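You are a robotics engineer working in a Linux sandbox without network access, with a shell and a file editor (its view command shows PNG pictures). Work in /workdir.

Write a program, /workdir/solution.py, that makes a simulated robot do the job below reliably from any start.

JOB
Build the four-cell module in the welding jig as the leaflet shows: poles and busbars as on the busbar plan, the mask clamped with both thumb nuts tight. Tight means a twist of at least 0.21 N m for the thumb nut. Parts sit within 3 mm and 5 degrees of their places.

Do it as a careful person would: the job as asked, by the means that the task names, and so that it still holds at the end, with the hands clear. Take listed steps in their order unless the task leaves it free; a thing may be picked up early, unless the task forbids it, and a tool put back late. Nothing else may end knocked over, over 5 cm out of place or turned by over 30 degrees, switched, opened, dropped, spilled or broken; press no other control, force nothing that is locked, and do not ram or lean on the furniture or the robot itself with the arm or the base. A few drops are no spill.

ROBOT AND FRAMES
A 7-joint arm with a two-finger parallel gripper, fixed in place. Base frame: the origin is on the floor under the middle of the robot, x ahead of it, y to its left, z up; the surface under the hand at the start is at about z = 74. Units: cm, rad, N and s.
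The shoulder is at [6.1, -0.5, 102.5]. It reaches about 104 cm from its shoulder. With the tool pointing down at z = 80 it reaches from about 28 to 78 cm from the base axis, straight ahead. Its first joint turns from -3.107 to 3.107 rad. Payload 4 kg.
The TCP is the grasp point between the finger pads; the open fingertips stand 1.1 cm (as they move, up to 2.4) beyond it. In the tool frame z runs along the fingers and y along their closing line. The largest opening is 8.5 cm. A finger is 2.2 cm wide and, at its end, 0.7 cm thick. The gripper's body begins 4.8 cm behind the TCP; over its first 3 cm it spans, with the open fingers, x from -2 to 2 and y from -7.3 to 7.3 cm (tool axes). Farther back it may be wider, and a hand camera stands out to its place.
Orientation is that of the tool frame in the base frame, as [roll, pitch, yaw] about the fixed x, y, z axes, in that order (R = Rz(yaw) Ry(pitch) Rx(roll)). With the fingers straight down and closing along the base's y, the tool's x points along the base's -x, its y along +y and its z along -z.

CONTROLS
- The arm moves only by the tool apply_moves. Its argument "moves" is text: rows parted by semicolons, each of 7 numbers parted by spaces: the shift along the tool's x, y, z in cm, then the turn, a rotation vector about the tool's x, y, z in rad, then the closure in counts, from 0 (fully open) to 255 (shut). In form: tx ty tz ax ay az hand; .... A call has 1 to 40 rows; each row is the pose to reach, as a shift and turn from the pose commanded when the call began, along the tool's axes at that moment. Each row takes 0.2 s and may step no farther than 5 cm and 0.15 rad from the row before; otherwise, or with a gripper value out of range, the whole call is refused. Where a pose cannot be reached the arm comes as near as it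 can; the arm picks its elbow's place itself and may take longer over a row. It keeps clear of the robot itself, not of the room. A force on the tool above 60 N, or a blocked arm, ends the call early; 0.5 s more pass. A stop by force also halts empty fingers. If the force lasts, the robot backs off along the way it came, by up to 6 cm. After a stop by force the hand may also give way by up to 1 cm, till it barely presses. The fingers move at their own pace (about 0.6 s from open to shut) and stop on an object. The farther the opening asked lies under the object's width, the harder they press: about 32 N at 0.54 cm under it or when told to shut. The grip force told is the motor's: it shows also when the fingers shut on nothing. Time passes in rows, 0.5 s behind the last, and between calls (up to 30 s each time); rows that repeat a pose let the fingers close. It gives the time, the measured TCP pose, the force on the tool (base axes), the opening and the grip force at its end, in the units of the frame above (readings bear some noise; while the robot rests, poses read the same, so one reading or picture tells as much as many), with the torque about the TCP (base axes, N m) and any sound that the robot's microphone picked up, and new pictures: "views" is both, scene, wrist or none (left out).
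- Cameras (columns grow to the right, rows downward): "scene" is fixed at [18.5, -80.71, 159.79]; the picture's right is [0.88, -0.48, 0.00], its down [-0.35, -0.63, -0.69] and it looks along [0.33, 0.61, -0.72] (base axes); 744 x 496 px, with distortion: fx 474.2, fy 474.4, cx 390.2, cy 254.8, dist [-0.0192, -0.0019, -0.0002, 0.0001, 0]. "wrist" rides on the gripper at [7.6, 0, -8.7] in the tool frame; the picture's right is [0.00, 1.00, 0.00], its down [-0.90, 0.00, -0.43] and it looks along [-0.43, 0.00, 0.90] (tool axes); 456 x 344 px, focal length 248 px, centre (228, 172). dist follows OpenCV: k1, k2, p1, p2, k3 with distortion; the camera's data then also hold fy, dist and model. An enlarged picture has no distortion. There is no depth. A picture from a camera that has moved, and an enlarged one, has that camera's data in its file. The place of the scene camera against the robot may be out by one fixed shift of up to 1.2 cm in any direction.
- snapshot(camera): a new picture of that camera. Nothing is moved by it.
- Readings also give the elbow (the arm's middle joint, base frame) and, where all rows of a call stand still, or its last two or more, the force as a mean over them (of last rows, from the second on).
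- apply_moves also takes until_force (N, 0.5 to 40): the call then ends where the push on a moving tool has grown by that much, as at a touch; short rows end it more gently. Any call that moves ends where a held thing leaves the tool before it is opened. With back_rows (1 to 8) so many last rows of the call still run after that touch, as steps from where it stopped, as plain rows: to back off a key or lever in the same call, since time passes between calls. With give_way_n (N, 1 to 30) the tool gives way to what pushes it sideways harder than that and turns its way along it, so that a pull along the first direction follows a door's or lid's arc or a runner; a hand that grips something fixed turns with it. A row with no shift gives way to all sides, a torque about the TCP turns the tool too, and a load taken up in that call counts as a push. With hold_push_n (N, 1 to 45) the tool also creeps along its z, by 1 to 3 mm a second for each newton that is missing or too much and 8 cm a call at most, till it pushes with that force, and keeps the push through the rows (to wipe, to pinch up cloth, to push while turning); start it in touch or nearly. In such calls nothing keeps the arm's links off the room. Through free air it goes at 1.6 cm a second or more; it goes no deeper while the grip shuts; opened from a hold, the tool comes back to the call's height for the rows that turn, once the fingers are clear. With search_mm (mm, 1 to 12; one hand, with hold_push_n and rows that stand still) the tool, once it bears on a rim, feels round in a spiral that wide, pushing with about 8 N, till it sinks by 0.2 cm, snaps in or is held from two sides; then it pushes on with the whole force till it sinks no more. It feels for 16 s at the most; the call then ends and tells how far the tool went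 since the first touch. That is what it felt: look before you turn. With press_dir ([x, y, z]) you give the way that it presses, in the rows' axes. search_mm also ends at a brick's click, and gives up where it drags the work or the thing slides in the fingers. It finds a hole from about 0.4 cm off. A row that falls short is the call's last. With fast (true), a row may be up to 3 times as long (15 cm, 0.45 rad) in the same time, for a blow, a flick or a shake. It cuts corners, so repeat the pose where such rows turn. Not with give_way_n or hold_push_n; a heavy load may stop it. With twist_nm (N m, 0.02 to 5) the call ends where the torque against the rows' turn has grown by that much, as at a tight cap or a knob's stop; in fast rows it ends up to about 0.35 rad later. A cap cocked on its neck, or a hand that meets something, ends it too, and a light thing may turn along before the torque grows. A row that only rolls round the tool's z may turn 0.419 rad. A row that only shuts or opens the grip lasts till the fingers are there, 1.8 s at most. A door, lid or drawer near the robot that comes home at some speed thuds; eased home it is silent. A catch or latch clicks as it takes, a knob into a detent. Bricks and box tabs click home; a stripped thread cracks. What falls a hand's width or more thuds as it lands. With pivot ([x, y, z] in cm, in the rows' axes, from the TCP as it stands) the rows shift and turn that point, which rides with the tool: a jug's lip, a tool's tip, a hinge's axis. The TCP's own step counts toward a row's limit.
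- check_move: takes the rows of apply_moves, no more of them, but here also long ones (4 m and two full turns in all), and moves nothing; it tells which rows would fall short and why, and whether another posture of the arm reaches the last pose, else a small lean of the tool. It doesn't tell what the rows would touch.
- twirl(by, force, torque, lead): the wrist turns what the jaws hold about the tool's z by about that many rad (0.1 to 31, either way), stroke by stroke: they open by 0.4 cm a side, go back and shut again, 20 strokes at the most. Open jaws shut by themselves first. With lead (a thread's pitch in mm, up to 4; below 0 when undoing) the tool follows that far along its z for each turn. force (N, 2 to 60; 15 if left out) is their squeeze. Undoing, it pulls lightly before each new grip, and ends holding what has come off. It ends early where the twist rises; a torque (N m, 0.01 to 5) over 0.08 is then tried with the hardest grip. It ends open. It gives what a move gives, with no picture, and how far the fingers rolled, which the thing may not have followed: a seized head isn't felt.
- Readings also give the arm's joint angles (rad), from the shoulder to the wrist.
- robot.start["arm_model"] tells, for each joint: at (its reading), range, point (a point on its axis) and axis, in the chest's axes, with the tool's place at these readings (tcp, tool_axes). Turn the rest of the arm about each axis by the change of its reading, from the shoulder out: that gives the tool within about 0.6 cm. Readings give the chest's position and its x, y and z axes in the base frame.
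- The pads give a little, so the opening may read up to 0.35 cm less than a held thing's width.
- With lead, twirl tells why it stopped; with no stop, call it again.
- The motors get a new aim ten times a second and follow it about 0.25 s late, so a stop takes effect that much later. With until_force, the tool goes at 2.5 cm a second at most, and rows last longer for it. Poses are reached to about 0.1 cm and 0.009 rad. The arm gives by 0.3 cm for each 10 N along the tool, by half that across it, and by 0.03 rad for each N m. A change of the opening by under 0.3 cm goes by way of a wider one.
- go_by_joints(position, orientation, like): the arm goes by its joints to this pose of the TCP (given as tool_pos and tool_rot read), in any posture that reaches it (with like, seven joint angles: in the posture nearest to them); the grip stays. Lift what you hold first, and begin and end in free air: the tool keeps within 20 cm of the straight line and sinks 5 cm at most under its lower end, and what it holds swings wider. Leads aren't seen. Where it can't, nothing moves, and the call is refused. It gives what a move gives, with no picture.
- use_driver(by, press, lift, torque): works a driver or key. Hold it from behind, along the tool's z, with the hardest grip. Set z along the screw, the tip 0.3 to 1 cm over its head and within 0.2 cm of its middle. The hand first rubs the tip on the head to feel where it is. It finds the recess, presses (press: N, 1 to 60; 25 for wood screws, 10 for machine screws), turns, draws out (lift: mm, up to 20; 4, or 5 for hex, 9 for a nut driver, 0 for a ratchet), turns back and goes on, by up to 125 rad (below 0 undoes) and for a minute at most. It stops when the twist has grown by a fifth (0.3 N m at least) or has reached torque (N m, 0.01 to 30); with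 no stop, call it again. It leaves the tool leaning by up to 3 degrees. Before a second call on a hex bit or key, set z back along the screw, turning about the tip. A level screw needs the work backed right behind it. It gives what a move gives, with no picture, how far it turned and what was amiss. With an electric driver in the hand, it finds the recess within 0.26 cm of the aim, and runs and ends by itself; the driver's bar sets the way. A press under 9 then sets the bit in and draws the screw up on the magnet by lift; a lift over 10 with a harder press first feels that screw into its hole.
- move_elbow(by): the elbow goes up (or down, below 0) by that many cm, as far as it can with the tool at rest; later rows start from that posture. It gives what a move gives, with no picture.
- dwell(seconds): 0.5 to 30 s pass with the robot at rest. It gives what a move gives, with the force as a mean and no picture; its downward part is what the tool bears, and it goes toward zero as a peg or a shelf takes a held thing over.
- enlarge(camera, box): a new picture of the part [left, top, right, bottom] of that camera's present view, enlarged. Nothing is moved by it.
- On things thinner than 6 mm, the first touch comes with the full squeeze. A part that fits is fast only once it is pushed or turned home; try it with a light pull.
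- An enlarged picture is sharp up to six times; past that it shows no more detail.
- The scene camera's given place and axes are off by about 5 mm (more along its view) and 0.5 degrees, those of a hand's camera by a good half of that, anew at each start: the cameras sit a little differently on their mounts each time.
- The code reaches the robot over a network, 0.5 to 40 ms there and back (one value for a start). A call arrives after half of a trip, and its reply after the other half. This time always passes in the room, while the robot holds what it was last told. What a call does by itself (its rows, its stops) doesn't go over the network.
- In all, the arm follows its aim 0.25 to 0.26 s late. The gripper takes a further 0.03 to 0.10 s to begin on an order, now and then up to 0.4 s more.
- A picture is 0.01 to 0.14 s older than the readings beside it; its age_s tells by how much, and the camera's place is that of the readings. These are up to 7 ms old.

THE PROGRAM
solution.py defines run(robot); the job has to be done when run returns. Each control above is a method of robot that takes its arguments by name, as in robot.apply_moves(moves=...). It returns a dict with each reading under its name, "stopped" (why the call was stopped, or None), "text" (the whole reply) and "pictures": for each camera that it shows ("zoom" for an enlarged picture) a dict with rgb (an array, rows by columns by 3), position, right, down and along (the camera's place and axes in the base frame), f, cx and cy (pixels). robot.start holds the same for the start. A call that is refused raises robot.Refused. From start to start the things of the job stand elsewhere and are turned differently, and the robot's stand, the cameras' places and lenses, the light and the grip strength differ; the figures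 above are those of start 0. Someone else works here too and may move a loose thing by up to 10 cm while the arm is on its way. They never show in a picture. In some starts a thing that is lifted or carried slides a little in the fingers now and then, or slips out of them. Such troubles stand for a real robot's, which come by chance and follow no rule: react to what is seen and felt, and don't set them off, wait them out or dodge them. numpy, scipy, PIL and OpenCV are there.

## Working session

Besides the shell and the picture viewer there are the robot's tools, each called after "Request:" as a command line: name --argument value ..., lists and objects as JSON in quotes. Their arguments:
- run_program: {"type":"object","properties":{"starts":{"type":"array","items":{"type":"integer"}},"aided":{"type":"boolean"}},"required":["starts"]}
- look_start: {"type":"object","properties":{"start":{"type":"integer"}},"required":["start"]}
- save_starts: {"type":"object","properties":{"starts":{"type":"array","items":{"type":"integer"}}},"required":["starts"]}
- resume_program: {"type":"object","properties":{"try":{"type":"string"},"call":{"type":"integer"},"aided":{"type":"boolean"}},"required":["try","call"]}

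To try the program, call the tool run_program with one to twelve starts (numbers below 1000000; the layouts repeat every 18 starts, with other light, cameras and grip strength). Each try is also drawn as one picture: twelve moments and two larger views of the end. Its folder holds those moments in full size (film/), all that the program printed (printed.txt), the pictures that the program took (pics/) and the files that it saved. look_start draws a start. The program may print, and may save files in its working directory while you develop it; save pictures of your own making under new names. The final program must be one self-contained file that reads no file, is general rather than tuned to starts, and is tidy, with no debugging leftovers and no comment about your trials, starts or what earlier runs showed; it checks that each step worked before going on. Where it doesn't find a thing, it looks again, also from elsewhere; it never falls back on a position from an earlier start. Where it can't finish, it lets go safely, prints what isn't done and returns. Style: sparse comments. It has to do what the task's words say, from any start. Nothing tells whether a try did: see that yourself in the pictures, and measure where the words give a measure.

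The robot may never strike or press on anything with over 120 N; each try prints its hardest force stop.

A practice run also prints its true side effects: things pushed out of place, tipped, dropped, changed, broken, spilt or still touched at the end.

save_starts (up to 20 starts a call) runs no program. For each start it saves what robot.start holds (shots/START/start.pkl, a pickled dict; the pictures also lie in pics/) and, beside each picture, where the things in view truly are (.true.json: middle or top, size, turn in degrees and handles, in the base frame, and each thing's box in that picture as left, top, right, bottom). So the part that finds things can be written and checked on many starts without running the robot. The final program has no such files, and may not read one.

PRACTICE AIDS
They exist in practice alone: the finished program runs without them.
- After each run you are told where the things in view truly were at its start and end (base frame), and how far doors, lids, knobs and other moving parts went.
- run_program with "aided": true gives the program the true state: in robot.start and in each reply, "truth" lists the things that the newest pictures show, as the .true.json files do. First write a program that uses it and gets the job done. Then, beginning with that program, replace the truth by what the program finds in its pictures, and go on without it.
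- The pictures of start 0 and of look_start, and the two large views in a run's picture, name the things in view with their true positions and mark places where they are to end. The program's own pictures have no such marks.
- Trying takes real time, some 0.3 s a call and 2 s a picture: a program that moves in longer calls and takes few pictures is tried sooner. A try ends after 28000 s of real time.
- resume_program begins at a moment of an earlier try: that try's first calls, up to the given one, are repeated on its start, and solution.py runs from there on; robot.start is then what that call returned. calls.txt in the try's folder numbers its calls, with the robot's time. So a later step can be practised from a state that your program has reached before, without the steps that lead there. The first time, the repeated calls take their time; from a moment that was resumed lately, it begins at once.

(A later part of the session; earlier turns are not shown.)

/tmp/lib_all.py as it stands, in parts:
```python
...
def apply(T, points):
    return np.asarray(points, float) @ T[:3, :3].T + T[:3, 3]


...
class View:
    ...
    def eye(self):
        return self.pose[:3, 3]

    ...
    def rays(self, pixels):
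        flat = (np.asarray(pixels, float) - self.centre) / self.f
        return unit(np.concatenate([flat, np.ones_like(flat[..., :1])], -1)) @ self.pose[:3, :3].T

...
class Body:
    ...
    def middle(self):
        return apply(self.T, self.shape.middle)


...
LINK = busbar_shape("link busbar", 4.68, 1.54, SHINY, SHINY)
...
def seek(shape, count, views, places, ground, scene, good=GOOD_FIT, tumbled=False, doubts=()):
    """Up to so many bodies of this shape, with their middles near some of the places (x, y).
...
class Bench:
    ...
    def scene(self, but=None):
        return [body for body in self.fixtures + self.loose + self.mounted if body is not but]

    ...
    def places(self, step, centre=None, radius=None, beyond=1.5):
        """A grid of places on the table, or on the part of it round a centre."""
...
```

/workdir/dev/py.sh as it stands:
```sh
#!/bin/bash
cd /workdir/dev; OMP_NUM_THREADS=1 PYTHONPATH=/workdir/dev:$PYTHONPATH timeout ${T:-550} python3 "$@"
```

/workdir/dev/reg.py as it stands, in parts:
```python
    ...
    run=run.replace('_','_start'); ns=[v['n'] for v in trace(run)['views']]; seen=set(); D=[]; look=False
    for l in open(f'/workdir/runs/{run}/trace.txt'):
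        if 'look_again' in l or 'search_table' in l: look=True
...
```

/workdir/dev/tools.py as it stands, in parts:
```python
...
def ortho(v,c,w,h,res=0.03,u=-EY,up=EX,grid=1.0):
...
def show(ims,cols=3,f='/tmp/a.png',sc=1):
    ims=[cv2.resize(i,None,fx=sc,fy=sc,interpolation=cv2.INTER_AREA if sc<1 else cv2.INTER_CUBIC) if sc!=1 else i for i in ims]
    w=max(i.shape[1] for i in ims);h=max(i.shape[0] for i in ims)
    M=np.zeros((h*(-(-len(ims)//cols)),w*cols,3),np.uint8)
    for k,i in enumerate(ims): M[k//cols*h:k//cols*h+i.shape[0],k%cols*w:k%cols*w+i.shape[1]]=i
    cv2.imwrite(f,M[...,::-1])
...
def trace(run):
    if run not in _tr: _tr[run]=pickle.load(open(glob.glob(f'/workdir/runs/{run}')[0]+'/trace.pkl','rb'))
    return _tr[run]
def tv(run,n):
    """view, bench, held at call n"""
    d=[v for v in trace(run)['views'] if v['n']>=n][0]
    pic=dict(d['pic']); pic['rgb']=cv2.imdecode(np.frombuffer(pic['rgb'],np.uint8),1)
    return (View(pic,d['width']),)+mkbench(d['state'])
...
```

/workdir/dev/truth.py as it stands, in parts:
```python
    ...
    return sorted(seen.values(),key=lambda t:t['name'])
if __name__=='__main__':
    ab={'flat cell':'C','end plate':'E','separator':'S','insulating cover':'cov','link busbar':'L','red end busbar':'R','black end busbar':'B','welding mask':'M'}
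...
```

```bash
cd /workdir/runs; for d in 0{18,19,2*}_*; do [ -f $d/trace.pkl ] && grep -H -E "seek link busbar.*\['" $d/trace.txt | awk '$2+0>150 || $1 ~ /:[0-9]/' | sed 's/\/trace.txt//; s/  */ /g' | cut -c1-150; done | head -90; cat ../dev/c_vision.py | sed -n 120,343p
```

```text
020_start57: 878.0 #467 seek link busbar 1 2449 ['[ 49.55 -46.06 75.35] r[41.8 39. 86.6] 0.61'] cpu 6
020_start60: 154.7 #60 seek link busbar 3 2117 ['[ 48.51 -36.52 75.77] r[ -0. -0. -90.1] 0.81', '[ 48.74 -43.67 75.77] r[ 0. -0. 89.2] 0.78', '[ 46.59
025_start100: 808.0 #516 seek link busbar 1 2459 ['[49.01 -6.48 74.01] r[ -0. 0. -44.8] 0.77'] cpu 2
025_start75: 731.9 #484 seek link busbar 1 2469 ['[ 49.51 -46.23 75.39] r[40. 39.9 83.8] 0.74'] cpu 2
027_start111: 753.7 #494 seek link busbar 1 2467 ['[ 49.52 -46.18 75.28] r[42.8 43.5 82.2] 0.69'] cpu 2
028_start120: 887.6 #555 seek link busbar 1 2464 ['[47.11 -8.13 75.71] r[-72.3 -73.1 66.8] 0.45'] cpu 2
028_start120: 932.5 #583 seek link busbar 1 2465 ['[55.81 -1.23 76.72] r[ 76.1 -73. -67.3] 0.54'] cpu 2
028_start120: 964.0 #600 seek link busbar 1 2468 ['[55.26 3.2 76.07] r[69.4 69.1 69.1] 0.43'] cpu 2
028_start120:1023.6 #634 seek link busbar 1 2466 ['[55.2 -3.82 76.07] r[-69.3 69.2 -69.2] 0.46'] cpu 2
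028_start120:1051.7 #651 seek link busbar 1 2464 ['[55.85 -4.62 77.71] r[ 69.2 -69.4 -69.4] 0.60'] cpu 2
028_start120:1081.9 #668 seek link busbar 1 2461 ['[56.51 -1.28 77.03] r[ 69.2 -69.5 -69.5] 0.44'] cpu 2
028_start120:1127.7 #696 seek link busbar 1 9844 ['[73.94 7.8 76.54] r[ 44.4 23.5 103.8] 0.51'] cpu 6
028_start124: 758.6 #474 seek link busbar 1 2466 ['[66.07 -6.04 75.92] r[ 65.2 -83.1 -48.4] 0.52'] cpu 2
028_start124: 798.8 #502 seek link busbar 1 2459 ['[ 57.05 -32.13 74.8 ] r[ 0. 0. -52.6] 0.67'] cpu 2
028_start124: 905.5 #578 seek link busbar 1 2462 ['[66.55 -3.28 76.92] r[ 60.7 -59.7 -75.4] 0.55'] cpu 2
028_start124: 939.8 #602 seek link busbar 1 2461 tumbled ['[ 66.12 -17.28 76.32] r[ 36.5 30.1 -72.8] 0.50'] cpu 3
028_start124: 975.1 #622 seek link busbar 1 9857 ['[82.4 -2.01 76.89] r[40.7 43.1 67.4] 0.44'] cpu 6
028_start124:1024.8 #650 seek link busbar 1 2458 ['[83.35 10.9 76.05] r[46.7 44. 83.6] 0.56'] cpu 1
028_start124:1090.2 #704 seek link busbar 1 2458 ['[ 62.81 -29.23 75.98] r[ 5.9 -27.8 -23. ] 0.74'] cpu 1
028_start129: 179.1 #95 seek link busbar 1 31210 tumbled ['[ 81.18 -22.7 83.58] r[46. 38.6 85.7] 0.54'] cpu 26
028_start129: 785.7 #481 seek link busbar 1 8382 ['[79.42 3.01 75.72] r[74.6 52.3 80.9] 0.45'] cpu 6
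028_start129: 814.0 #498 seek link busbar 1 8797 ['[ 61.16 -16.37 76.31] r[ 45.3 -41.1 -87.4] 0.59'] cpu 6
028_start129: 891.9 #549 seek link busbar 1 2458 ['[ 49.48 -46.15 75.42] r[40.4 40.4 83.2] 0.74'] cpu 2
        self.spots.append(np.hstack([points, np.tile(np.r_[normal, colour], (len(points), 1))]))

    def done(self):
        self.rows = np.vstack(self.rows) if self.rows else np.zeros((0, 15))
        self.spots = np.vstack(self.spots) if self.spots else np.zeros((0, 7))
        self.blocks = np.array(self.blocks)
        self.halves = self.blocks[:, 3:6] * (1 - self.blocks[:, 6:] * [0.18, 0.18, 0])
        self.low = (self.blocks[:, :3] - self.blocks[:, 3:6]).min(0)
        self.high = (self.blocks[:, :3] + self.blocks[:, 3:6]).max(0)
        self.middle = (self.low + self.high) / 2
        self.corners = np.array(list(itertools.product(*zip(self.low, self.high))))
        self.radius = np.linalg.norm(self.high - self.low) / 2
        return self


class Body:
    """A shape at a pose: in the base frame, or in the tool frame while it is held."""

    def __init__(self, shape, T, held=False):
        self.shape, self.T, self.held = shape, T, held
        self.score = 0.0

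    def seen_from(self, view):
        return view.tool @ self.T if self.held else self.T

    @property
    def middle(self):
        return apply(self.T, self.shape.middle)


def clearance(shape, poses, bodies, cap=3.0):
    """For each pose of the shape, its gap to the nearest of the bodies (below zero where they overlap)."""
    poses = np.reshape(poses, (-1, 4, 4))
    result = np.full(len(poses), float(cap))
    halves = shape.halves
    middles = poses[:, :3, :3] @ shape.middle + poses[:, :3, 3]
    for body in bodies:
        spans = np.linalg.norm(middles - body.middle, axis=1)
        near = np.flatnonzero(spans < shape.radius + body.shape.radius + cap)
        if not len(near):
            continue
        local = inv(body.T) @ poses[near]
        centres = shape.blocks[:, :3] @ local[:, :3, :3].transpose(0, 2, 1) + local[:, None, :3, 3]
        extents = halves @ np.abs(local[:, :3, :3]).transpose(0, 2, 1)
        apart = centres[:, :, None] - body.shape.blocks[:, :3]
        gaps = (np.abs(apart) - extents[:, :, None] - body.shape.halves).max(3)
        p, i, k = np.nonzero(gaps < cap)
        R, t, a, b = local[p, :3, :3], apart[p, i, k], body.shape.halves[k], halves[i]
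        Q = np.abs(R)
        faces = np.abs(np.einsum("ni,nij->nj", t, R)) - np.einsum("ni,nij->nj", a, Q) - b
        one, two = [1, 2, 0], [2, 0, 1]
        edges = (np.abs(t[:, two, None] * R[:, one] - t[:, one, None] * R[:, two])
                 - a[:, one, None] * Q[:, two] - a[:, two, None] * Q[:, one]
                 - b[:, None, one] * Q[:, :, two] - b[:, None, two] * Q[:, :, one])
        edges = np.where(Q < 0.999, edges / np.sqrt(np.maximum(1 - Q * Q, 1e-6)), -np.inf)
        np.minimum.at(result, near[p], np.maximum(gaps[p, i, k], np.maximum(faces.max(1), edges.max((1, 2)))))
    return result


def lowest(shape, T):
    return np.min(apply(T, shape.blocks[:, :3])[:, 2] - shape.blocks[:, 3:6] @ np.abs(T[2, :3]))


def blocked(points, eye, shape, T, grow):
    """Which points the shape hides from the eye."""
    back = inv(T)
    start, end = apply(back, points), apply(back, eye)
    hidden = np.zeros(len(points), bool)
    way = end - start
    share = np.clip(np.sum((shape.middle - start) * way, 1) / np.sum(way * way, 1), 0, 1)
    near = np.linalg.norm(start + share[:, None] * way - shape.middle, axis=1) < shape.radius + abs(grow) * 2
    if not near.any():
        return hidden
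    way = way[near]
    skip = (0.04 + 2.5 * max(grow, 0)) / np.linalg.norm(way, axis=1)[:, None]
    way = np.where(np.abs(way) < 1e-9, 1e-9, way)[:, None]
    start = start[near, None] - shape.blocks[:, :3]
    half = np.maximum(shape.blocks[:, 3:6] + grow, 1e-3)
    a, b = (-half - start) / way, (half - start) / way
    enter, leave = np.minimum(a, b).max(2), np.maximum(a, b).min(2)
    rods = shape.blocks[:, 6] > 0
    if rods.any():
        s, w = start[:, rods, :2], way[..., :2]
        ww = np.sum(w * w, 2)
        mid = -np.sum(s * w, 2) / ww
        spare = mid ** 2 - (np.sum(s * s, 2) - half[rods, 0] ** 2) / ww
        chord = np.where(spare > 0, np.sqrt(np.abs(spare)), -1)
        enter[:, rods] = np.maximum(enter[:, rods], mid - chord)
        leave[:, rods] = np.minimum(leave[:, rods], mid + chord)
    hidden[near] = np.any(np.minimum(leave, 1) > np.maximum(enter, skip), axis=1)
    return hidden


def in_sight(points, view, others, own=None):
    """Which points lie in the picture and are hidden neither by the hand nor by the other bodies."""
    pixels, depth = view.project(points)
    clear = view.inside(pixels) & (depth > 2)
    screens = [(hand_shape(view.opening), view.tool, 0.05)]
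    screens += [(body.shape, body.seen_from(view), -0.02 if body is own else 0.04) for body in others
                if body.shape not in (TABLE, WALL)]
    for shape, T, grow in screens:
        if clear.any():
            clear[clear] = ~blocked(points[clear], view.eye, shape, T, grow)
    return clear


def outline(shape, T, eye):
    """The shape's edge points as seen from the eye, in its own frame: points, tangents and weights."""
    rows = shape.rows
    points, tangents, a, b = rows[:, 0:3], rows[:, 3:6], rows[:, 6:9], rows[:, 9:12]
    radius, weight, side = rows[:, 12:13], rows[:, 13], rows[:, 14:15]
    sight = unit(apply(inv(T), eye) - points)
    front_a, front_b = np.sum(a * sight, 1), np.sum(b * sight, 1)
    across = np.cross(tangents, sight)
    slant = np.linalg.norm(across, axis=1)
    across = unit(across)
    painted = np.sum(a * b, 1) > 0.99
    crease = (front_a > 0) & (front_b > 0) & ~painted
    out = np.where(crease[:, None], unit(a + b), across * np.sign(np.sum(across * (a + b), 1))[:, None])
    moved = np.where(side != 0, points + radius * side * across, points + radius * (out - a - b))
    shows = (side[:, 0] != 0) | (np.maximum(front_a, front_b) > 0.15)
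    return moved, tangents, weight * shows * (slant > 0.2) * np.where(crease, 0.3, 1.0)


class Edges:
    """The steps in a picture that lie near a body's predicted edges."""

    def __init__(self, body, view, scene, reach):
        self.body, self.view = body, view
        T = body.seen_from(view)
        points, tangents, weight = outline(body.shape, T, view.eye)
        keep = weight > 0
        keep[keep] = in_sight(apply(T, points[keep]), view, [b for b in scene if b is not body] + [body], body)
        self.index = np.flatnonzero(keep)
        self.points, self.weight = points[keep], weight[keep]
        self.count = len(self.points)
        if not self.count:
            return
        pixels, depth = view.project(apply(T, self.points))
        along = unit(view.project(apply(T, self.points + 0.01 * tangents[keep]))[0] - pixels)
        self.pixels, self.normal, self.scale = pixels, along[:, ::-1] * [1, -1], depth / view.f
        span = int(np.clip(reach / self.scale.min(), 2, 45)) + 2
        offsets = np.arange(-span, span + 1.0)
        grid = pixels[:, None] + offsets[:, None] * self.normal[:, None]
        profile = sum(sample(view.smooth(), grid + s * along[:, None]) for s in (-1.5, 0, 1.5)) / 3
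        slope = np.linalg.norm(profile[:, 2:] - profile[:, :-2], axis=2) / 2
        left, mid, right = slope[:, :-2], slope[:, 1:-1], slope[:, 2:]
        place = offsets[2:-2] + 0.5 * (left - right) / np.minimum(left - 2 * mid + right, -1e-6)
        peak = (mid > left) & (mid >= right) & (mid > 2.0) & view.inside(grid[:, 2:-2], 1)
        peak &= np.abs(place) <= np.maximum(reach / self.scale, 2)[:, None]
        strength = np.where(peak, mid, 0)
        best = np.argsort(-strength, axis=1)[:, :4]
        self.strength, self.place = (np.take_along_axis(v, best, 1) for v in (strength, place))
        self.trust = np.sqrt(self.strength / (self.strength[:, :1] + 1e-6)) * np.minimum(self.strength / 6, 1)

    def misses(self, tolerance):
        """World points, their distances (cm) from the likeliest steps, and how far these count."""
        world = apply(self.body.seen_from(self.view), self.points)
        moved = np.sum((self.view.project(world)[0] - self.pixels) * self.normal, 1)
        miss = (moved[:, None] - self.place) * self.scale[:, None]
        width = np.maximum(tolerance, 0.6 * self.scale)[:, None]
        liking = self.trust / (1 + (miss / width) ** 2)
        pick = np.argmax(liking, 1)[:, None]
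        miss, liking = (np.take_along_axis(v, pick, 1)[:, 0] for v in (miss, liking))
        return world, miss, liking

    def pull(self, world):
        """Change of the miss for a shift of each world point."""
        camera = self.view.pose
        local = apply(inv(camera), world)
        tilt = -np.sum(self.normal * local[:, :2], 1) / local[:, 2]
        return np.column_stack([self.normal, tilt]) @ camera[:3, :3].T


FREE = np.array([2.0, 2.0, 2.0, 0.5, 0.5, 0.5])
LEVEL = np.array([2.0, 2.0, 0.05, 0.001, 0.001, 0.5])
RESTING = np.array([2.0, 2.0, 0.01, 0.001, 0.001, 0.5])
MOUNT = np.array([0.3, 0.3, 0.3, 0.006, 0.006, 0.006])


def offset(T, origin, about):
    return np.r_[apply(T, about) - apply(origin, about), rotvec(T[:3, :3] @ origin[:3, :3].T)]


def fit(bodies, views, scene=(), reaches=(0.5, 0.25, 0.12), slack=FREE, anchors=None, calibrate=False):
    """Moves the bodies (and, to calibrate, the camera) till their edges lie on those in the pictures.

    `slack` is how far each of a pose's six numbers may be expected to lie from the anchor pose.
    Each body's score becomes the share of its edges that were found.
    """
    anchors = anchors or [body.T.copy() for body in bodies]
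    size = 6 * len(bodies) + 6
    stiffness = np.r_[np.tile(slack, len(bodies)), MOUNT if calibrate else np.full(6, 1e-7)] ** -2.0
    found = []
    for reach in reaches:
        found = [(i, Edges(body, view, scene, reach)) for i, body in enumerate(bodies) for view in views]
        found = [(i, edges) for i, edges in found if edges.count]
        for tolerance in reach * np.array([0.7, 0.45, 0.3, 0.25]):
            drift = [offset(body.T, anchor, body.shape.middle) for body, anchor in zip(bodies, anchors)]
            drift.append(offset(View.fix, np.eye(4), np.zeros(3)) * calibrate)
            H, g = np.diag(stiffness), stiffness * np.concatenate(drift)
            for i, edges in found:
                world, miss, liking = edges.misses(tolerance)
                pull, body, view = edges.pull(world), bodies[i], edges.view
                frame = view.tool[:3, :3] if body.held else np.eye(3)
                lever = world - apply(body.seen_from(view), body.shape.middle)
                J = np.zeros((edges.count, size))
                J[:, 6 * i:6 * i + 6] = np.hstack([pull @ frame, np.cross(lever, pull) @ frame])
                frame = view.reported[:3, :3]
                J[:, -6:] = -np.hstack([pull @ frame, np.cross(world - view.eye, pull) @ frame])
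                weight = edges.weight * liking ** 2 / (0.06 ** 2 + edges.scale ** 2)
                H += J.T @ (J * weight[:, None])
                g += J.T @ (weight * miss)
            step = -np.linalg.solve(H, g).reshape(-1, 6)
            for body, change in zip(bodies, step):
                body.T = shifted(turned(body.T, change[3:], body.middle), change[:3])
            if calibrate:
                View.fix = pose(View.fix[:3, 3] + step[-1, :3], rot(step[-1, 3:]) @ View.fix[:3, :3])
    for i, body in enumerate(bodies):
        mine = [edges for j, edges in found if j == i]
        body.evidence = sum(edges.weight.sum() for edges in mine)
        body.score = sum(edges.weight @ edges.misses(0.06)[2] for edges in mine) / (body.evidence + 3)
    return found
```

```bash
cd /workdir/dev; cat > /tmp/q4.py <<'E'
from tools import *
import time,sys
from multiprocessing import Pool
C=[('020_57',467,(49.9,-46.2)),('025_100',516,(49,-6.5)),('025_75',484,(49.9,-46.2)),('027_111',494,(49.9,-46.2)),('028_129',549,(49.9,-46.2)),('028_124',502,(57.05,-32.1)),('028_124',704,(62.6,-29.2)),('028_120',555,(41.7,-25.2)),
 ('020_57',60,(49.9,-46.2)),('025_75',60,(49.9,-46.2)),('027_111',60,(49.9,-46.2)),('028_129',60,(49.9,-46.2))]
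C+=[('028_120',n,None) for n in (583,600,634,651,668,696)]+[('028_124',n,None) for n in (474,578,602,622,650)]+[('028_129',n,None) for n in (481,498)]
def case(c):
    run,n,true=c; run=run.replace('_','_start'); t=trace(run)
    if n==60:
        ns=[v['n'] for v in t['views']][19:22]; n=ns[-1]
        vs=[tv(run,k)[0] for k in ns]; B=tv(run,n)[1]; whole=[]; close=vs; mid=apply(B.tray.T,[-6.5,0,.7]); cnt=3
    else:
        ns=[v['n'] for v in t['views'] if v['n']<=n][-8:]
        vs=[tv(run,k)[0] for k in ns]; B=tv(run,n)[1]; whole,close=vs[::2],vs[1::2]; cnt=1
        v=close[-1]; r=v.rays(v.size[None]/2)[0]; mid=v.eye+r*(B.ground+4-v.eye[2])/r[2]
    out='%s %d: '%(run,n)
    for tumbled in (False,True):
      for views,rad in ((close,14),(whole,28)):
        if not views: continue
        t0=time.time()
        f=seek(LINK,cnt,views,B.places(.5,mid,rad,4),B.ground,B.scene(),0.4,tumbled)
        if cnt==3: f=[b for b in f if b.T[2,2]<0.99 or b.score<0.7]
        out+=' | '+' '.join(('TRUE %.2f'%b.score if true and np.linalg.norm(b.middle[:2]-true)<1 else '%s %.2f'%(np.round(b.middle).astype(int),b.score)) for b in f)+' (%.0fs)'%(time.time()-t0)
    return out
if __name__=='__main__':
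    sel=[C[int(k)] for k in sys.argv[1:]] or C
    with Pool(2) as p:
        for o in p.imap(case,sel): print(o,flush=True)
E
./py.sh /tmp/q4.py
cat > /tmp/q5.py <<'E'
from tools import *
run='028_start122'
t=trace(run)
ims=[]
for run,ns in (('028_start120',(547,555)),):
  for n in ns:
    v,B,_=tv(run,n); ims.append(ortho(v,apply(B.tray.T,[0,0,1.0]),26,28,0.04))
ns=[v['n'] for v in trace('028_start124')['views'] if 905<v['n']<925]; print(ns)
v,B,_=tv('028_start124',ns[2]); ims.append(ortho(v,apply(B.tray.T,[0,0,1.0]),26,28,0.04))
show(ims,3,sc=.8)
E
./py.sh /tmp/q5.py
```

```text
020_start57 467:  |  (3s) | [ 49 -12  76] 0.59 (6s) | [ 55 -41  75] 0.58 (4s) | [ 65 -53  75] 0.55 (9s)
025_start100 516:  | TRUE 0.77 (2s) | TRUE 0.80 (5s) |  (2s) | [50 11 76] 0.58 (7s)
025_start75 484:  | TRUE 0.74 (2s) |  (6s) | TRUE 0.73 (2s) | TRUE 0.59 (8s)
027_start111 494:  | TRUE 0.69 (2s) | [ 54 -81  74] 0.64 (5s) | TRUE 0.70 (1s) | [ 53 -80  75] 0.56 (6s)
028_start129 549:  | TRUE 0.75 (2s) |  (5s) | TRUE 0.58 (2s) |  (6s)
028_start124 502:  | TRUE 0.67 (2s) | [ 86 -30  75] 0.52 (6s) | [ 63 -29  76] 0.77 (2s) | [ 87 -22  75] 0.54 (6s)
028_start124 704:  | TRUE 0.62 (2s) | [ 85 -31  76] 0.43 (4s) | TRUE 0.78 (2s) |  (6s)
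028_start120 555:  | [ 49 -36  76] 0.41 (2s) | [47 -4 77] 0.48 (5s) |  (2s) | [ 49 -26  75] 0.46 (7s)
020_start57 57:  |  (4s) |  (5s)
025_start75 57:  |  (4s) |  (4s)
027_start111 59:  | [ 49 -53  76] 0.41 (4s) | TRUE 0.50 (3s)
028_start129 57:  | [ 48 -40  76] 0.42 (2s) | [ 38 -55  74] 0.49 (2s)
028_start120 583:  | [55 -8 76] 0.46 (2s) | [75  8 76] 0.48 (6s) | [46  0 77] 0.44 (4s) |  (9s)
028_start120 600:  |  (2s) | [56 -2 76] 0.54 (6s) | [ 51 -12  89] 0.54 (3s) |  (9s)
028_start120 634:  |  (2s) | [56 -5 77] 0.60 (6s) | [55  1 81] 0.40 (3s) |  (9s)
028_start120 651:  | [56  2 76] 0.63 (2s) | [74 11 77] 0.44 (6s) | [ 56 -18  76] 0.46 (3s) |  (9s)
028_start120 668:  | [56 -4 77] 0.47 (2s) |  (6s) | [ 51 -12  89] 0.53 (3s) |  (9s)
028_start120 696:  |  (2s) | [74  8 77] 0.49 (6s) | [ 58 -18  76] 0.43 (3s) |  (9s)
028_start124 474:  | [66 -8 76] 0.47 (2s) |  (6s) |  (3s) |  (8s)
028_start124 578:  |  (2s) |  (6s) |  (3s) |  (8s)
028_start124 602:  | [66  1 76] 0.56 (2s) | [66 -5 76] 0.47 (6s) | [ 66 -18  77] 0.51 (3s) |  (9s)
028_start124 622:  |  (2s) | [83 -2 77] 0.42 (6s) | [ 70 -23  76] 0.46 (3s) |  (8s)
028_start124 650:  | [84 11 76] 0.55 (2s) | [ 71 -27  76] 0.55 (5s) | [84  9 76] 0.52 (2s) |  (7s)
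028_start129 481:  |  (2s) | [80 -3 77] 0.47 (6s) |  (2s) | [ 66 -42  75] 0.59 (7s)
028_start129 498:  |  (2s) | [ 61 -16  77] 0.59 (6s) |  (2s) |  (8s)
[910, 911, 914, 915, 918, 919, 922, 923]
```

View /tmp/a.png

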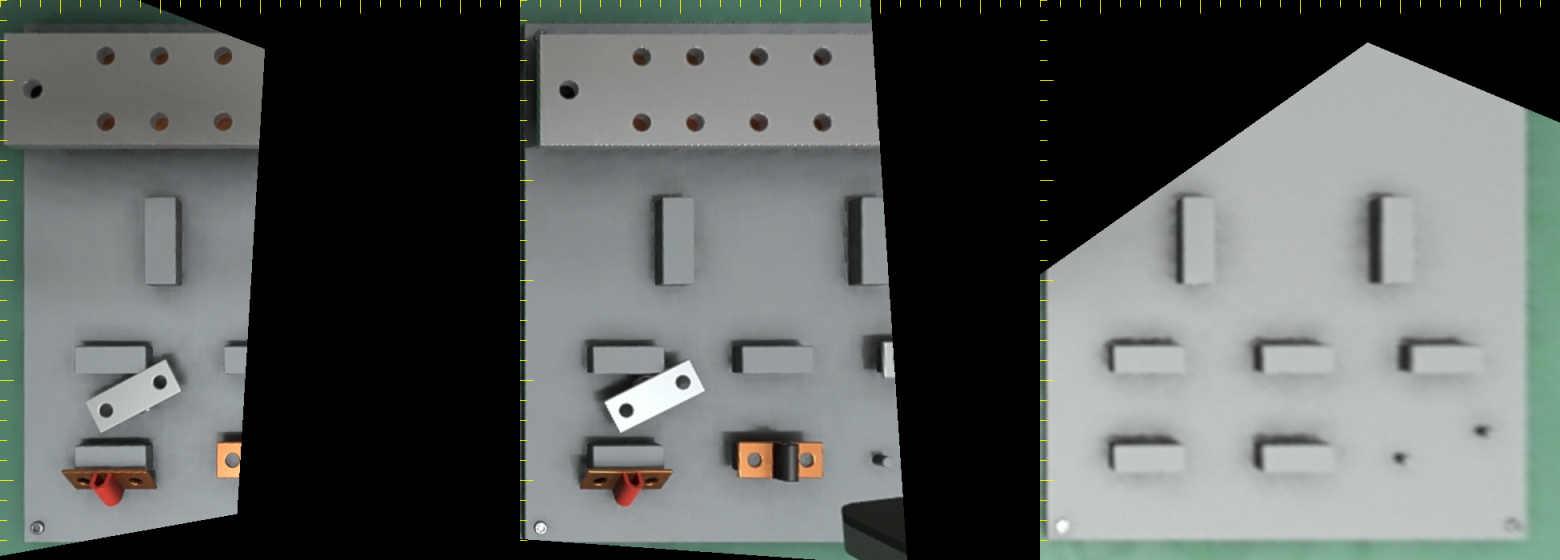

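```bash
cd /workdir/dev; ls -la; wc -l *.py; cat make.sh; cat a_base.py b_arm.py
```

```text
total 15732
drwxr-xr-x  3 agent agent     4096 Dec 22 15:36 .
drwxr-xr-x  8 agent agent     4096 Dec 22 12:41 ..
-rw-r--r--  1 agent agent     2638 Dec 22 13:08 a_base.py
-rw-r--r--  1 agent agent     8021 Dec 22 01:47 b_arm.py
-rw-r--r--  1 agent agent    16784 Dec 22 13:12 c_vision.py
-rw-r--r--  1 agent agent    10602 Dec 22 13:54 d_shapes.py
-rw-r--r--  1 agent agent 15702737 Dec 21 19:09 data1.pkl
-rw-r--r--  1 agent agent    21055 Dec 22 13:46 e_find.py
-rw-r--r--  1 agent agent      148 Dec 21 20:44 ed.py
-rw-r--r--  1 agent agent     1886 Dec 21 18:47 explib.py
-rw-r--r--  1 agent agent     6938 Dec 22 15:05 f_bench.py
-rw-r--r--  1 agent agent     1188 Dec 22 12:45 fake.py
-rw-r--r--  1 agent agent     1536 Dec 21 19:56 find_all.py
-rw-r--r--  1 agent agent      278 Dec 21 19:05 fix0.pkl
-rw-r--r--  1 agent agent    12220 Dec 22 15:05 g_move.py
-rw-r--r--  1 agent agent    17719 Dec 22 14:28 h_plan.py
-rw-r--r--  1 agent agent    10029 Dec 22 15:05 i_handle.py
-rw-r--r--  1 agent agent    16997 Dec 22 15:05 j_job.py
-rwxr-xr-x  1 agent agent      123 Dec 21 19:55 make.sh
-rw-r--r--  1 agent agent      537 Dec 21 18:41 mont.py
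drwxr-xr-x 11 agent agent     4096 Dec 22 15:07 old
-rw-r--r--  1 agent agent     1149 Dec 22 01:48 plan_all.py
-rwxr-xr-x  1 agent agent      114 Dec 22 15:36 py.sh
-rw-r--r--  1 agent agent     1077 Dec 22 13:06 reg.py
-rw-r--r--  1 agent agent     1968 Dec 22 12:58 resume.py
-rwxr-xr-x  1 agent agent      357 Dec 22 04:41 t.sh
-rw-r--r--  1 agent agent     7291 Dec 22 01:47 tools.py
-rw-r--r--  1 agent agent        0 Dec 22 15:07 trace.txt
-rw-r--r--  1 agent agent    40928 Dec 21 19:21 truth.pkl
-rw-r--r--  1 agent agent      960 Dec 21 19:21 truth.py
-rw-r--r--  1 agent agent      375 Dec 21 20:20 v.py
-rw-r--r--  1 agent agent     4234 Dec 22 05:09 world0.pkl
-rw-r--r--  1 agent agent     4072 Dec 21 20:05 world1.pkl
-rw-r--r--  1 agent agent     4202 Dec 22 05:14 world10.pkl
-rw-r--r--  1 agent agent     4266 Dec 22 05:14 world11.pkl
-rw-r--r--  1 agent agent     4218 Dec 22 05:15 world12.pkl
-rw-r--r--  1 agent agent     4234 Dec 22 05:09 world13.pkl
-rw-r--r--  1 agent agent     4234 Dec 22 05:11 world14.pkl
-rw-r--r--  1 agent agent     4104 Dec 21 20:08 world15.pkl
-rw-r--r--  1 agent agent     4266 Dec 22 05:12 world16.pkl
-rw-r--r--  1 agent agent     4266 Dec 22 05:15 world17.pkl
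-rw-r--r--  1 agent agent     4088 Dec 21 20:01 world2.pkl
-rw-r--r--  1 agent agent     4250 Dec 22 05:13 world3.pkl
-rw-r--r--  1 agent agent     4282 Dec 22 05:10 world4.pkl
-rw-r--r--  1 agent agent     4035 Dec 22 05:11 world5.pkl
-rw-r--r--  1 agent agent     4266 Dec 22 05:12 world6.pkl
-rw-r--r--  1 agent agent     4040 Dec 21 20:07 world7.pkl
-rw-r--r--  1 agent agent     4056 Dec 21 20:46 world8.pkl
-rw-r--r--  1 agent agent     4056 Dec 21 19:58 world9.pkl
-rw-r--r--  1 agent agent     2918 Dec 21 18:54 x_data.py
-rw-r--r--  1 agent agent     1497 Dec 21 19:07 x_data2.py
-rw-r--r--  1 agent agent      800 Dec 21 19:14 x_data3.py
-rw-r--r--  1 agent agent     7077 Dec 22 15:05 x_dev.py
   111 a_base.py
   166 b_arm.py
   343 c_vision.py
   238 d_shapes.py
   386 e_find.py
     2 ed.py
    38 explib.py
   137 f_bench.py
    18 fake.py
    22 find_all.py
   232 g_move.py
   309 h_plan.py
   198 i_handle.py
   361 j_job.py
    12 mont.py
    18 plan_all.py
    15 reg.py
    28 resume.py
   122 tools.py
    16 truth.py
    10 v.py
    47 x_data.py
    21 x_data2.py
    12 x_data3.py
   118 x_dev.py
  2980 total
#!/bin/sh
cd /workdir/dev; cat [a-w]_*.py "$@" > ../solution.py; python -m py_compile ../solution.py; wc -l ../solution.py
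"""Builds the four-cell module in the welding jig. Units: cm, rad, N."""
import collections
import copy
import functools
import itertools

import cv2
import numpy as np
from scipy.spatial.transform import Rotation

PI = np.pi
EX, EY, EZ = np.eye(3)


class Trouble(Exception):
    """A step did not work out; `place` is where things may have changed."""

    def __init__(self, message, place=None):
        super().__init__(message)
        self.place = place


# ---------------------------------------------------------------- geometry

def unit(v):
    v = np.asarray(v, float)
    return v / np.maximum(np.linalg.norm(v, axis=-1, keepdims=True), 1e-12)


def wrap(angle):
    return (angle + PI) % (2 * PI) - PI


def rot(vector):
    return cv2.Rodrigues(np.asarray(vector, float))[0]


def rotvec(matrix):
    return Rotation.from_matrix(matrix).as_rotvec()


def pose(position=(0, 0, 0), rotation=None):
    T = np.eye(4)
    T[:3, 3] = position
    if rotation is not None:
        T[:3, :3] = rotation
    return T


def inv(T):
    return pose(-T[:3, :3].T @ T[:3, 3], T[:3, :3].T)


def apply(T, points):
    return np.asarray(points, float) @ T[:3, :3].T + T[:3, 3]


def shifted(T, shift):
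    return pose(T[:3, 3] + shift, T[:3, :3])


def turned(T, vector, about):
    R = rot(vector)
    return pose(about + R @ (T[:3, 3] - about), R @ T[:3, :3])


def gap(A, B):
    """Distance and angle between two poses."""
    cosine = (np.trace(A[:3, :3].T @ B[:3, :3]) - 1) / 2
    return np.linalg.norm(A[:3, 3] - B[:3, 3]), np.arccos(np.clip(cosine, -1, 1))


def blend(A, B, share):
    R = rot(share * rotvec(B[:3, :3] @ A[:3, :3].T)) @ A[:3, :3]
    return pose(A[:3, 3] + share * (B[:3, 3] - A[:3, 3]), R)


def dense(path, step=1.0):
    """The poses of a path with others between them."""
    poses = [path[0]]
    for A, B in zip(path, path[1:]):
        distance, angle = gap(A, B)
        count = int(max(distance, angle * 12) / step) + 1
        poses += [blend(A, B, (i + 1) / count) for i in range(count)]
    return np.array(poses)


def backed(T, distance):
    return shifted(T, -distance * T[:3, 2])


def lean(T):
    """The angle between a tool pose and straight down."""
    return np.arccos(np.clip(-T[..., 2, 2], -1, 1))


def axes(z, y):
    z = unit(z)
    y = unit(y - np.dot(y, z) * z)
    return np.column_stack([np.cross(y, z), y, z])


def heading(angle):
    return np.array([np.cos(angle), np.sin(angle), 0.0])


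def aligning(a, b):
    """The smallest turn that takes direction a to direction b."""
    axis = np.cross(a, b)
    return unit(axis) * np.arctan2(np.linalg.norm(axis), np.dot(a, b))


# ---------------------------------------------------------------- the arm

MAX_OPENING = 8.5
CAMERA_MOUNT = pose([7.64, 0, -8.64], axes([-0.4305, 0, 0.9026], np.array([-0.9026, 0, -0.4305])))


def closure(opening):
    return int(round(np.interp(opening, [0, 0.81, 1.87, 3.53, 5.23, 6.85, 8.51], [255, 230, 200, 150, 100, 50, 0])))


def tip_reach(opening):
    """How far the fingertips stand beyond the TCP."""
    return np.sqrt(5.715 ** 2 - (opening / 2 - 0.5) ** 2) - 3.25


class Arm:
    """Moves to poses given in the base frame and keeps track of the commanded pose."""

    def __init__(self, robot):
        self.robot = robot
        self.reply = robot.start
        self.aim = self.measured()
        self.grip, self.trail = closure(self.width), []
        model = robot.start["arm_model"]
        points = np.array(model["point"])
        self.shoulder = np.array(robot.start["chest position"]) + points[1] * [1, 0, 1]
        self.upper = np.linalg.norm(points[3] - points[1])
        self.fore = np.linalg.norm(points[5] - points[3])
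        self.hand = np.linalg.norm(np.array(model["tcp"]) - points[5])

    @property
    def width(self):
        return self.reply["width"]

    @property
    def force(self):
        return np.array(self.reply["ft_force"])

    def measured(self):
        return pose(self.reply["tool_pos"], Rotation.from_euler("xyz", self.reply["tool_rot"]).as_matrix())

    def forearm(self, position, z):
        """Shoulder-to-wrist distance and the forearm's direction, with the elbow up."""
        span = position - self.hand * z - self.shoulder
        length = np.linalg.norm(span)
        along = span / length
        up = unit(EZ - along[2] * along)
        cosine = np.clip((self.fore ** 2 + length ** 2 - self.upper ** 2) / (2 * self.fore * length), -1, 1)
        return length, along * cosine - up * np.sqrt(1 - cosine ** 2)

    def spin(self, T):
        """About the last joint's angle at this pose."""
        z = T[:3, 2]
        hinge = unit(np.cross(z, self.forearm(T[:3, 3], z)[1]))
        return -np.arctan2(np.cross(hinge, T[:3, 1]) @ z, hinge @ T[:3, 1])

    def with_spin(self, position, z, spin):
        hinge = unit(np.cross(z, self.forearm(position, z)[1]))
        return pose(position, axes(z, rot(-spin * z) @ hinge))

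    def reaches(self, T, margin=0.0):
        position, z = T[:3, 3], T[:3, 2]
        length, forearm = self.forearm(position, z)
        bend = np.arccos(np.clip(forearm @ z, -1, 1))
        wrist = (position - self.hand * z - self.shoulder) * [1, 1, 0]
        camera = apply(T, CAMERA_MOUNT[:3, 3])
        return bool(25.5 + margin < length < self.upper + self.fore - 0.7 - margin and 0.4 + 0.07 * margin < bend < 1.95
                    and np.linalg.norm(wrist) > 15 + 1.5 * margin
                    and unit(np.cross(z, forearm)) @ unit(np.cross(wrist, EZ)) > 0.12 * margin
                    and min(np.linalg.norm((p - self.shoulder)[:2]) for p in (position, camera)) > 17)

    def allows(self, T, margin=0.0):
        return self.reaches(T, margin) and abs(self.spin(T)) < 2.85

    def outward(self, position):
        return unit((position - self.shoulder) * [1, 1, 0])

    def present_spin(self):
        joint = self.reply["joint angles"][6]
        return joint + wrap(self.spin(self.aim) - joint)

    def twisted(self):
        """Whether the shoulder or the wrist has swung over to its other side, where the joints soon run out."""
        _, shoulder, upper, _, fore, wrist, _ = self.reply["joint angles"]
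        return abs(upper) > (0.8 if shoulder < 0 else 2.0) or abs(fore) > 2.0 or wrist < 0

    def untwist(self, position):
        """Goes by the joints to the usual posture: elbow up, tool straight down."""
        out = self.outward(position)
        angles = Rotation.from_matrix(self.with_spin(position, -EZ, 0)[:3, :3]).as_euler("xyz")
        self.call("go_by_joints", position=position.tolist(), orientation=angles.tolist(),
                  like=[float(np.arctan2(out[1], out[0])), 0.25, 0, 1.4, 0, 1.5, 0])
        self.aim = self.measured()

    def call(self, control, **arguments):
        try:
            self.reply = getattr(self.robot, control)(**arguments)
        except self.robot.Refused as refusal:
            raise Trouble("a call was refused (%s)" % refusal)
        return self.reply

    def send(self, poses, grips=None, **options):
        """One call of rows. Returns whether it ran to its end."""
        start, rows = self.aim, []
        for T, grip in zip(poses, grips or [self.grip] * len(poses)):
            step = inv(start) @ T
            rows.append("%.4f %.4f %.4f %.5f %.5f %.5f %d" % (*step[:3, 3], *rotvec(step[:3, :3]), grip))
            self.grip = grip
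        self.call("apply_moves", moves="; ".join(rows), **options)
        fine = not self.reply["stopped"] and "out of reach" not in self.reply["text"]
        if fine and gap(self.measured(), poses[-1])[0] > 0.4:
            self.rest(1.0)
        now = self.measured()
        distance, angle = gap(now, poses[-1])
        if not fine or distance > 1.0 or angle > 0.06:
            self.aim = now
            self.trail = [start] + poses[:int(np.argmin([gap(now, T)[0] for T in poses]))]
            return False
        self.aim = poses[-1] if np.linalg.norm(self.force) > 5 else blend(poses[-1], now, 0.15)
        return True

    def follow(self, path, speed=3.5, **options):
        """Runs along a dense list of poses, easing in and out; speed is in cm a row."""
        poses = [self.aim] + list(path)
        lengths = [max(d / speed, a / min(0.135, speed * 0.06), 1e-6)
                   for d, a in (gap(A, B) for A, B in zip(poses, poses[1:]))]
        marks = np.r_[0, np.cumsum(lengths)]
        count = int(np.ceil(marks[-1] + (2 if speed > 1 and marks[-1] > 0.3 else 0)))
        pace = np.minimum(np.minimum(np.arange(1, count + 1), np.arange(count, 0, -1)) / 3, 1)
        if speed <= 1:
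            pace[:] = 1
        rows = []
        for mark in np.cumsum(pace) / pace.sum() * marks[-1]:
            i = min(np.searchsorted(marks, mark, side="right"), len(lengths)) - 1
            rows.append(blend(poses[i], poses[i + 1], (mark - marks[i]) / lengths[i]))
        return all(self.send(rows[i:i + 40], **options) for i in range(0, len(rows), 40))

    def arc(self, A, B, spin_a, spin_b, bow=(0, 0)):
        """Poses from A to B round the shoulder, the last joint turning evenly; bow bends them outward and up."""
        a, b = A[:3, 3] - self.shoulder, B[:3, 3] - self.shoulder
        ends = np.array([[np.hypot(v[0], v[1]), np.arctan2(v[1], v[0]), v[2]] for v in (a, b)])
        za, zb = (rot(-end[1] * EZ) @ T[:3, 2] for end, T in zip(ends, (A, B)))
        count = int(max(np.linalg.norm(a - b) / 3, abs(spin_a - spin_b) / 0.15, np.linalg.norm(za - zb) / 0.1)) + 1
        path = []
        for share in np.arange(1, count + 1) / count:
            bend = np.sin(PI * share) ** 0.7 * np.array([bow[0], 0, bow[1]])
            radius, angle, height = ends[0] + share * (ends[1] - ends[0]) + bend
            z = rot(angle * EZ) @ unit(za + share * (zb - za))
            path.append(self.with_spin(self.shoulder + radius * heading(angle) + height * EZ, z,
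                                       spin_a + share * (spin_b - spin_a)))
        return path

    def set_opening(self, opening):
        self.send([self.aim] * 3, [closure(opening)] * 3)

    def twirl(self, angle, torque, pitch):
        """Turns what is between the fingers along its thread. Returns how far, and whether the torque was met."""
        reply = self.call("twirl", by=float(angle), force=15, torque=torque, lead=float(np.copysign(10 * pitch, angle)))
        self.aim, self.grip = self.measured(), closure(self.width)
        return abs(reply["fingers rolled"]), "torque asked" in (reply["stopped"] or "")

    def rest(self, seconds=0.5):
        """Stands still; returns the mean force on the tool."""
        return np.array(self.call("dwell", seconds=seconds)["mean force"])
```

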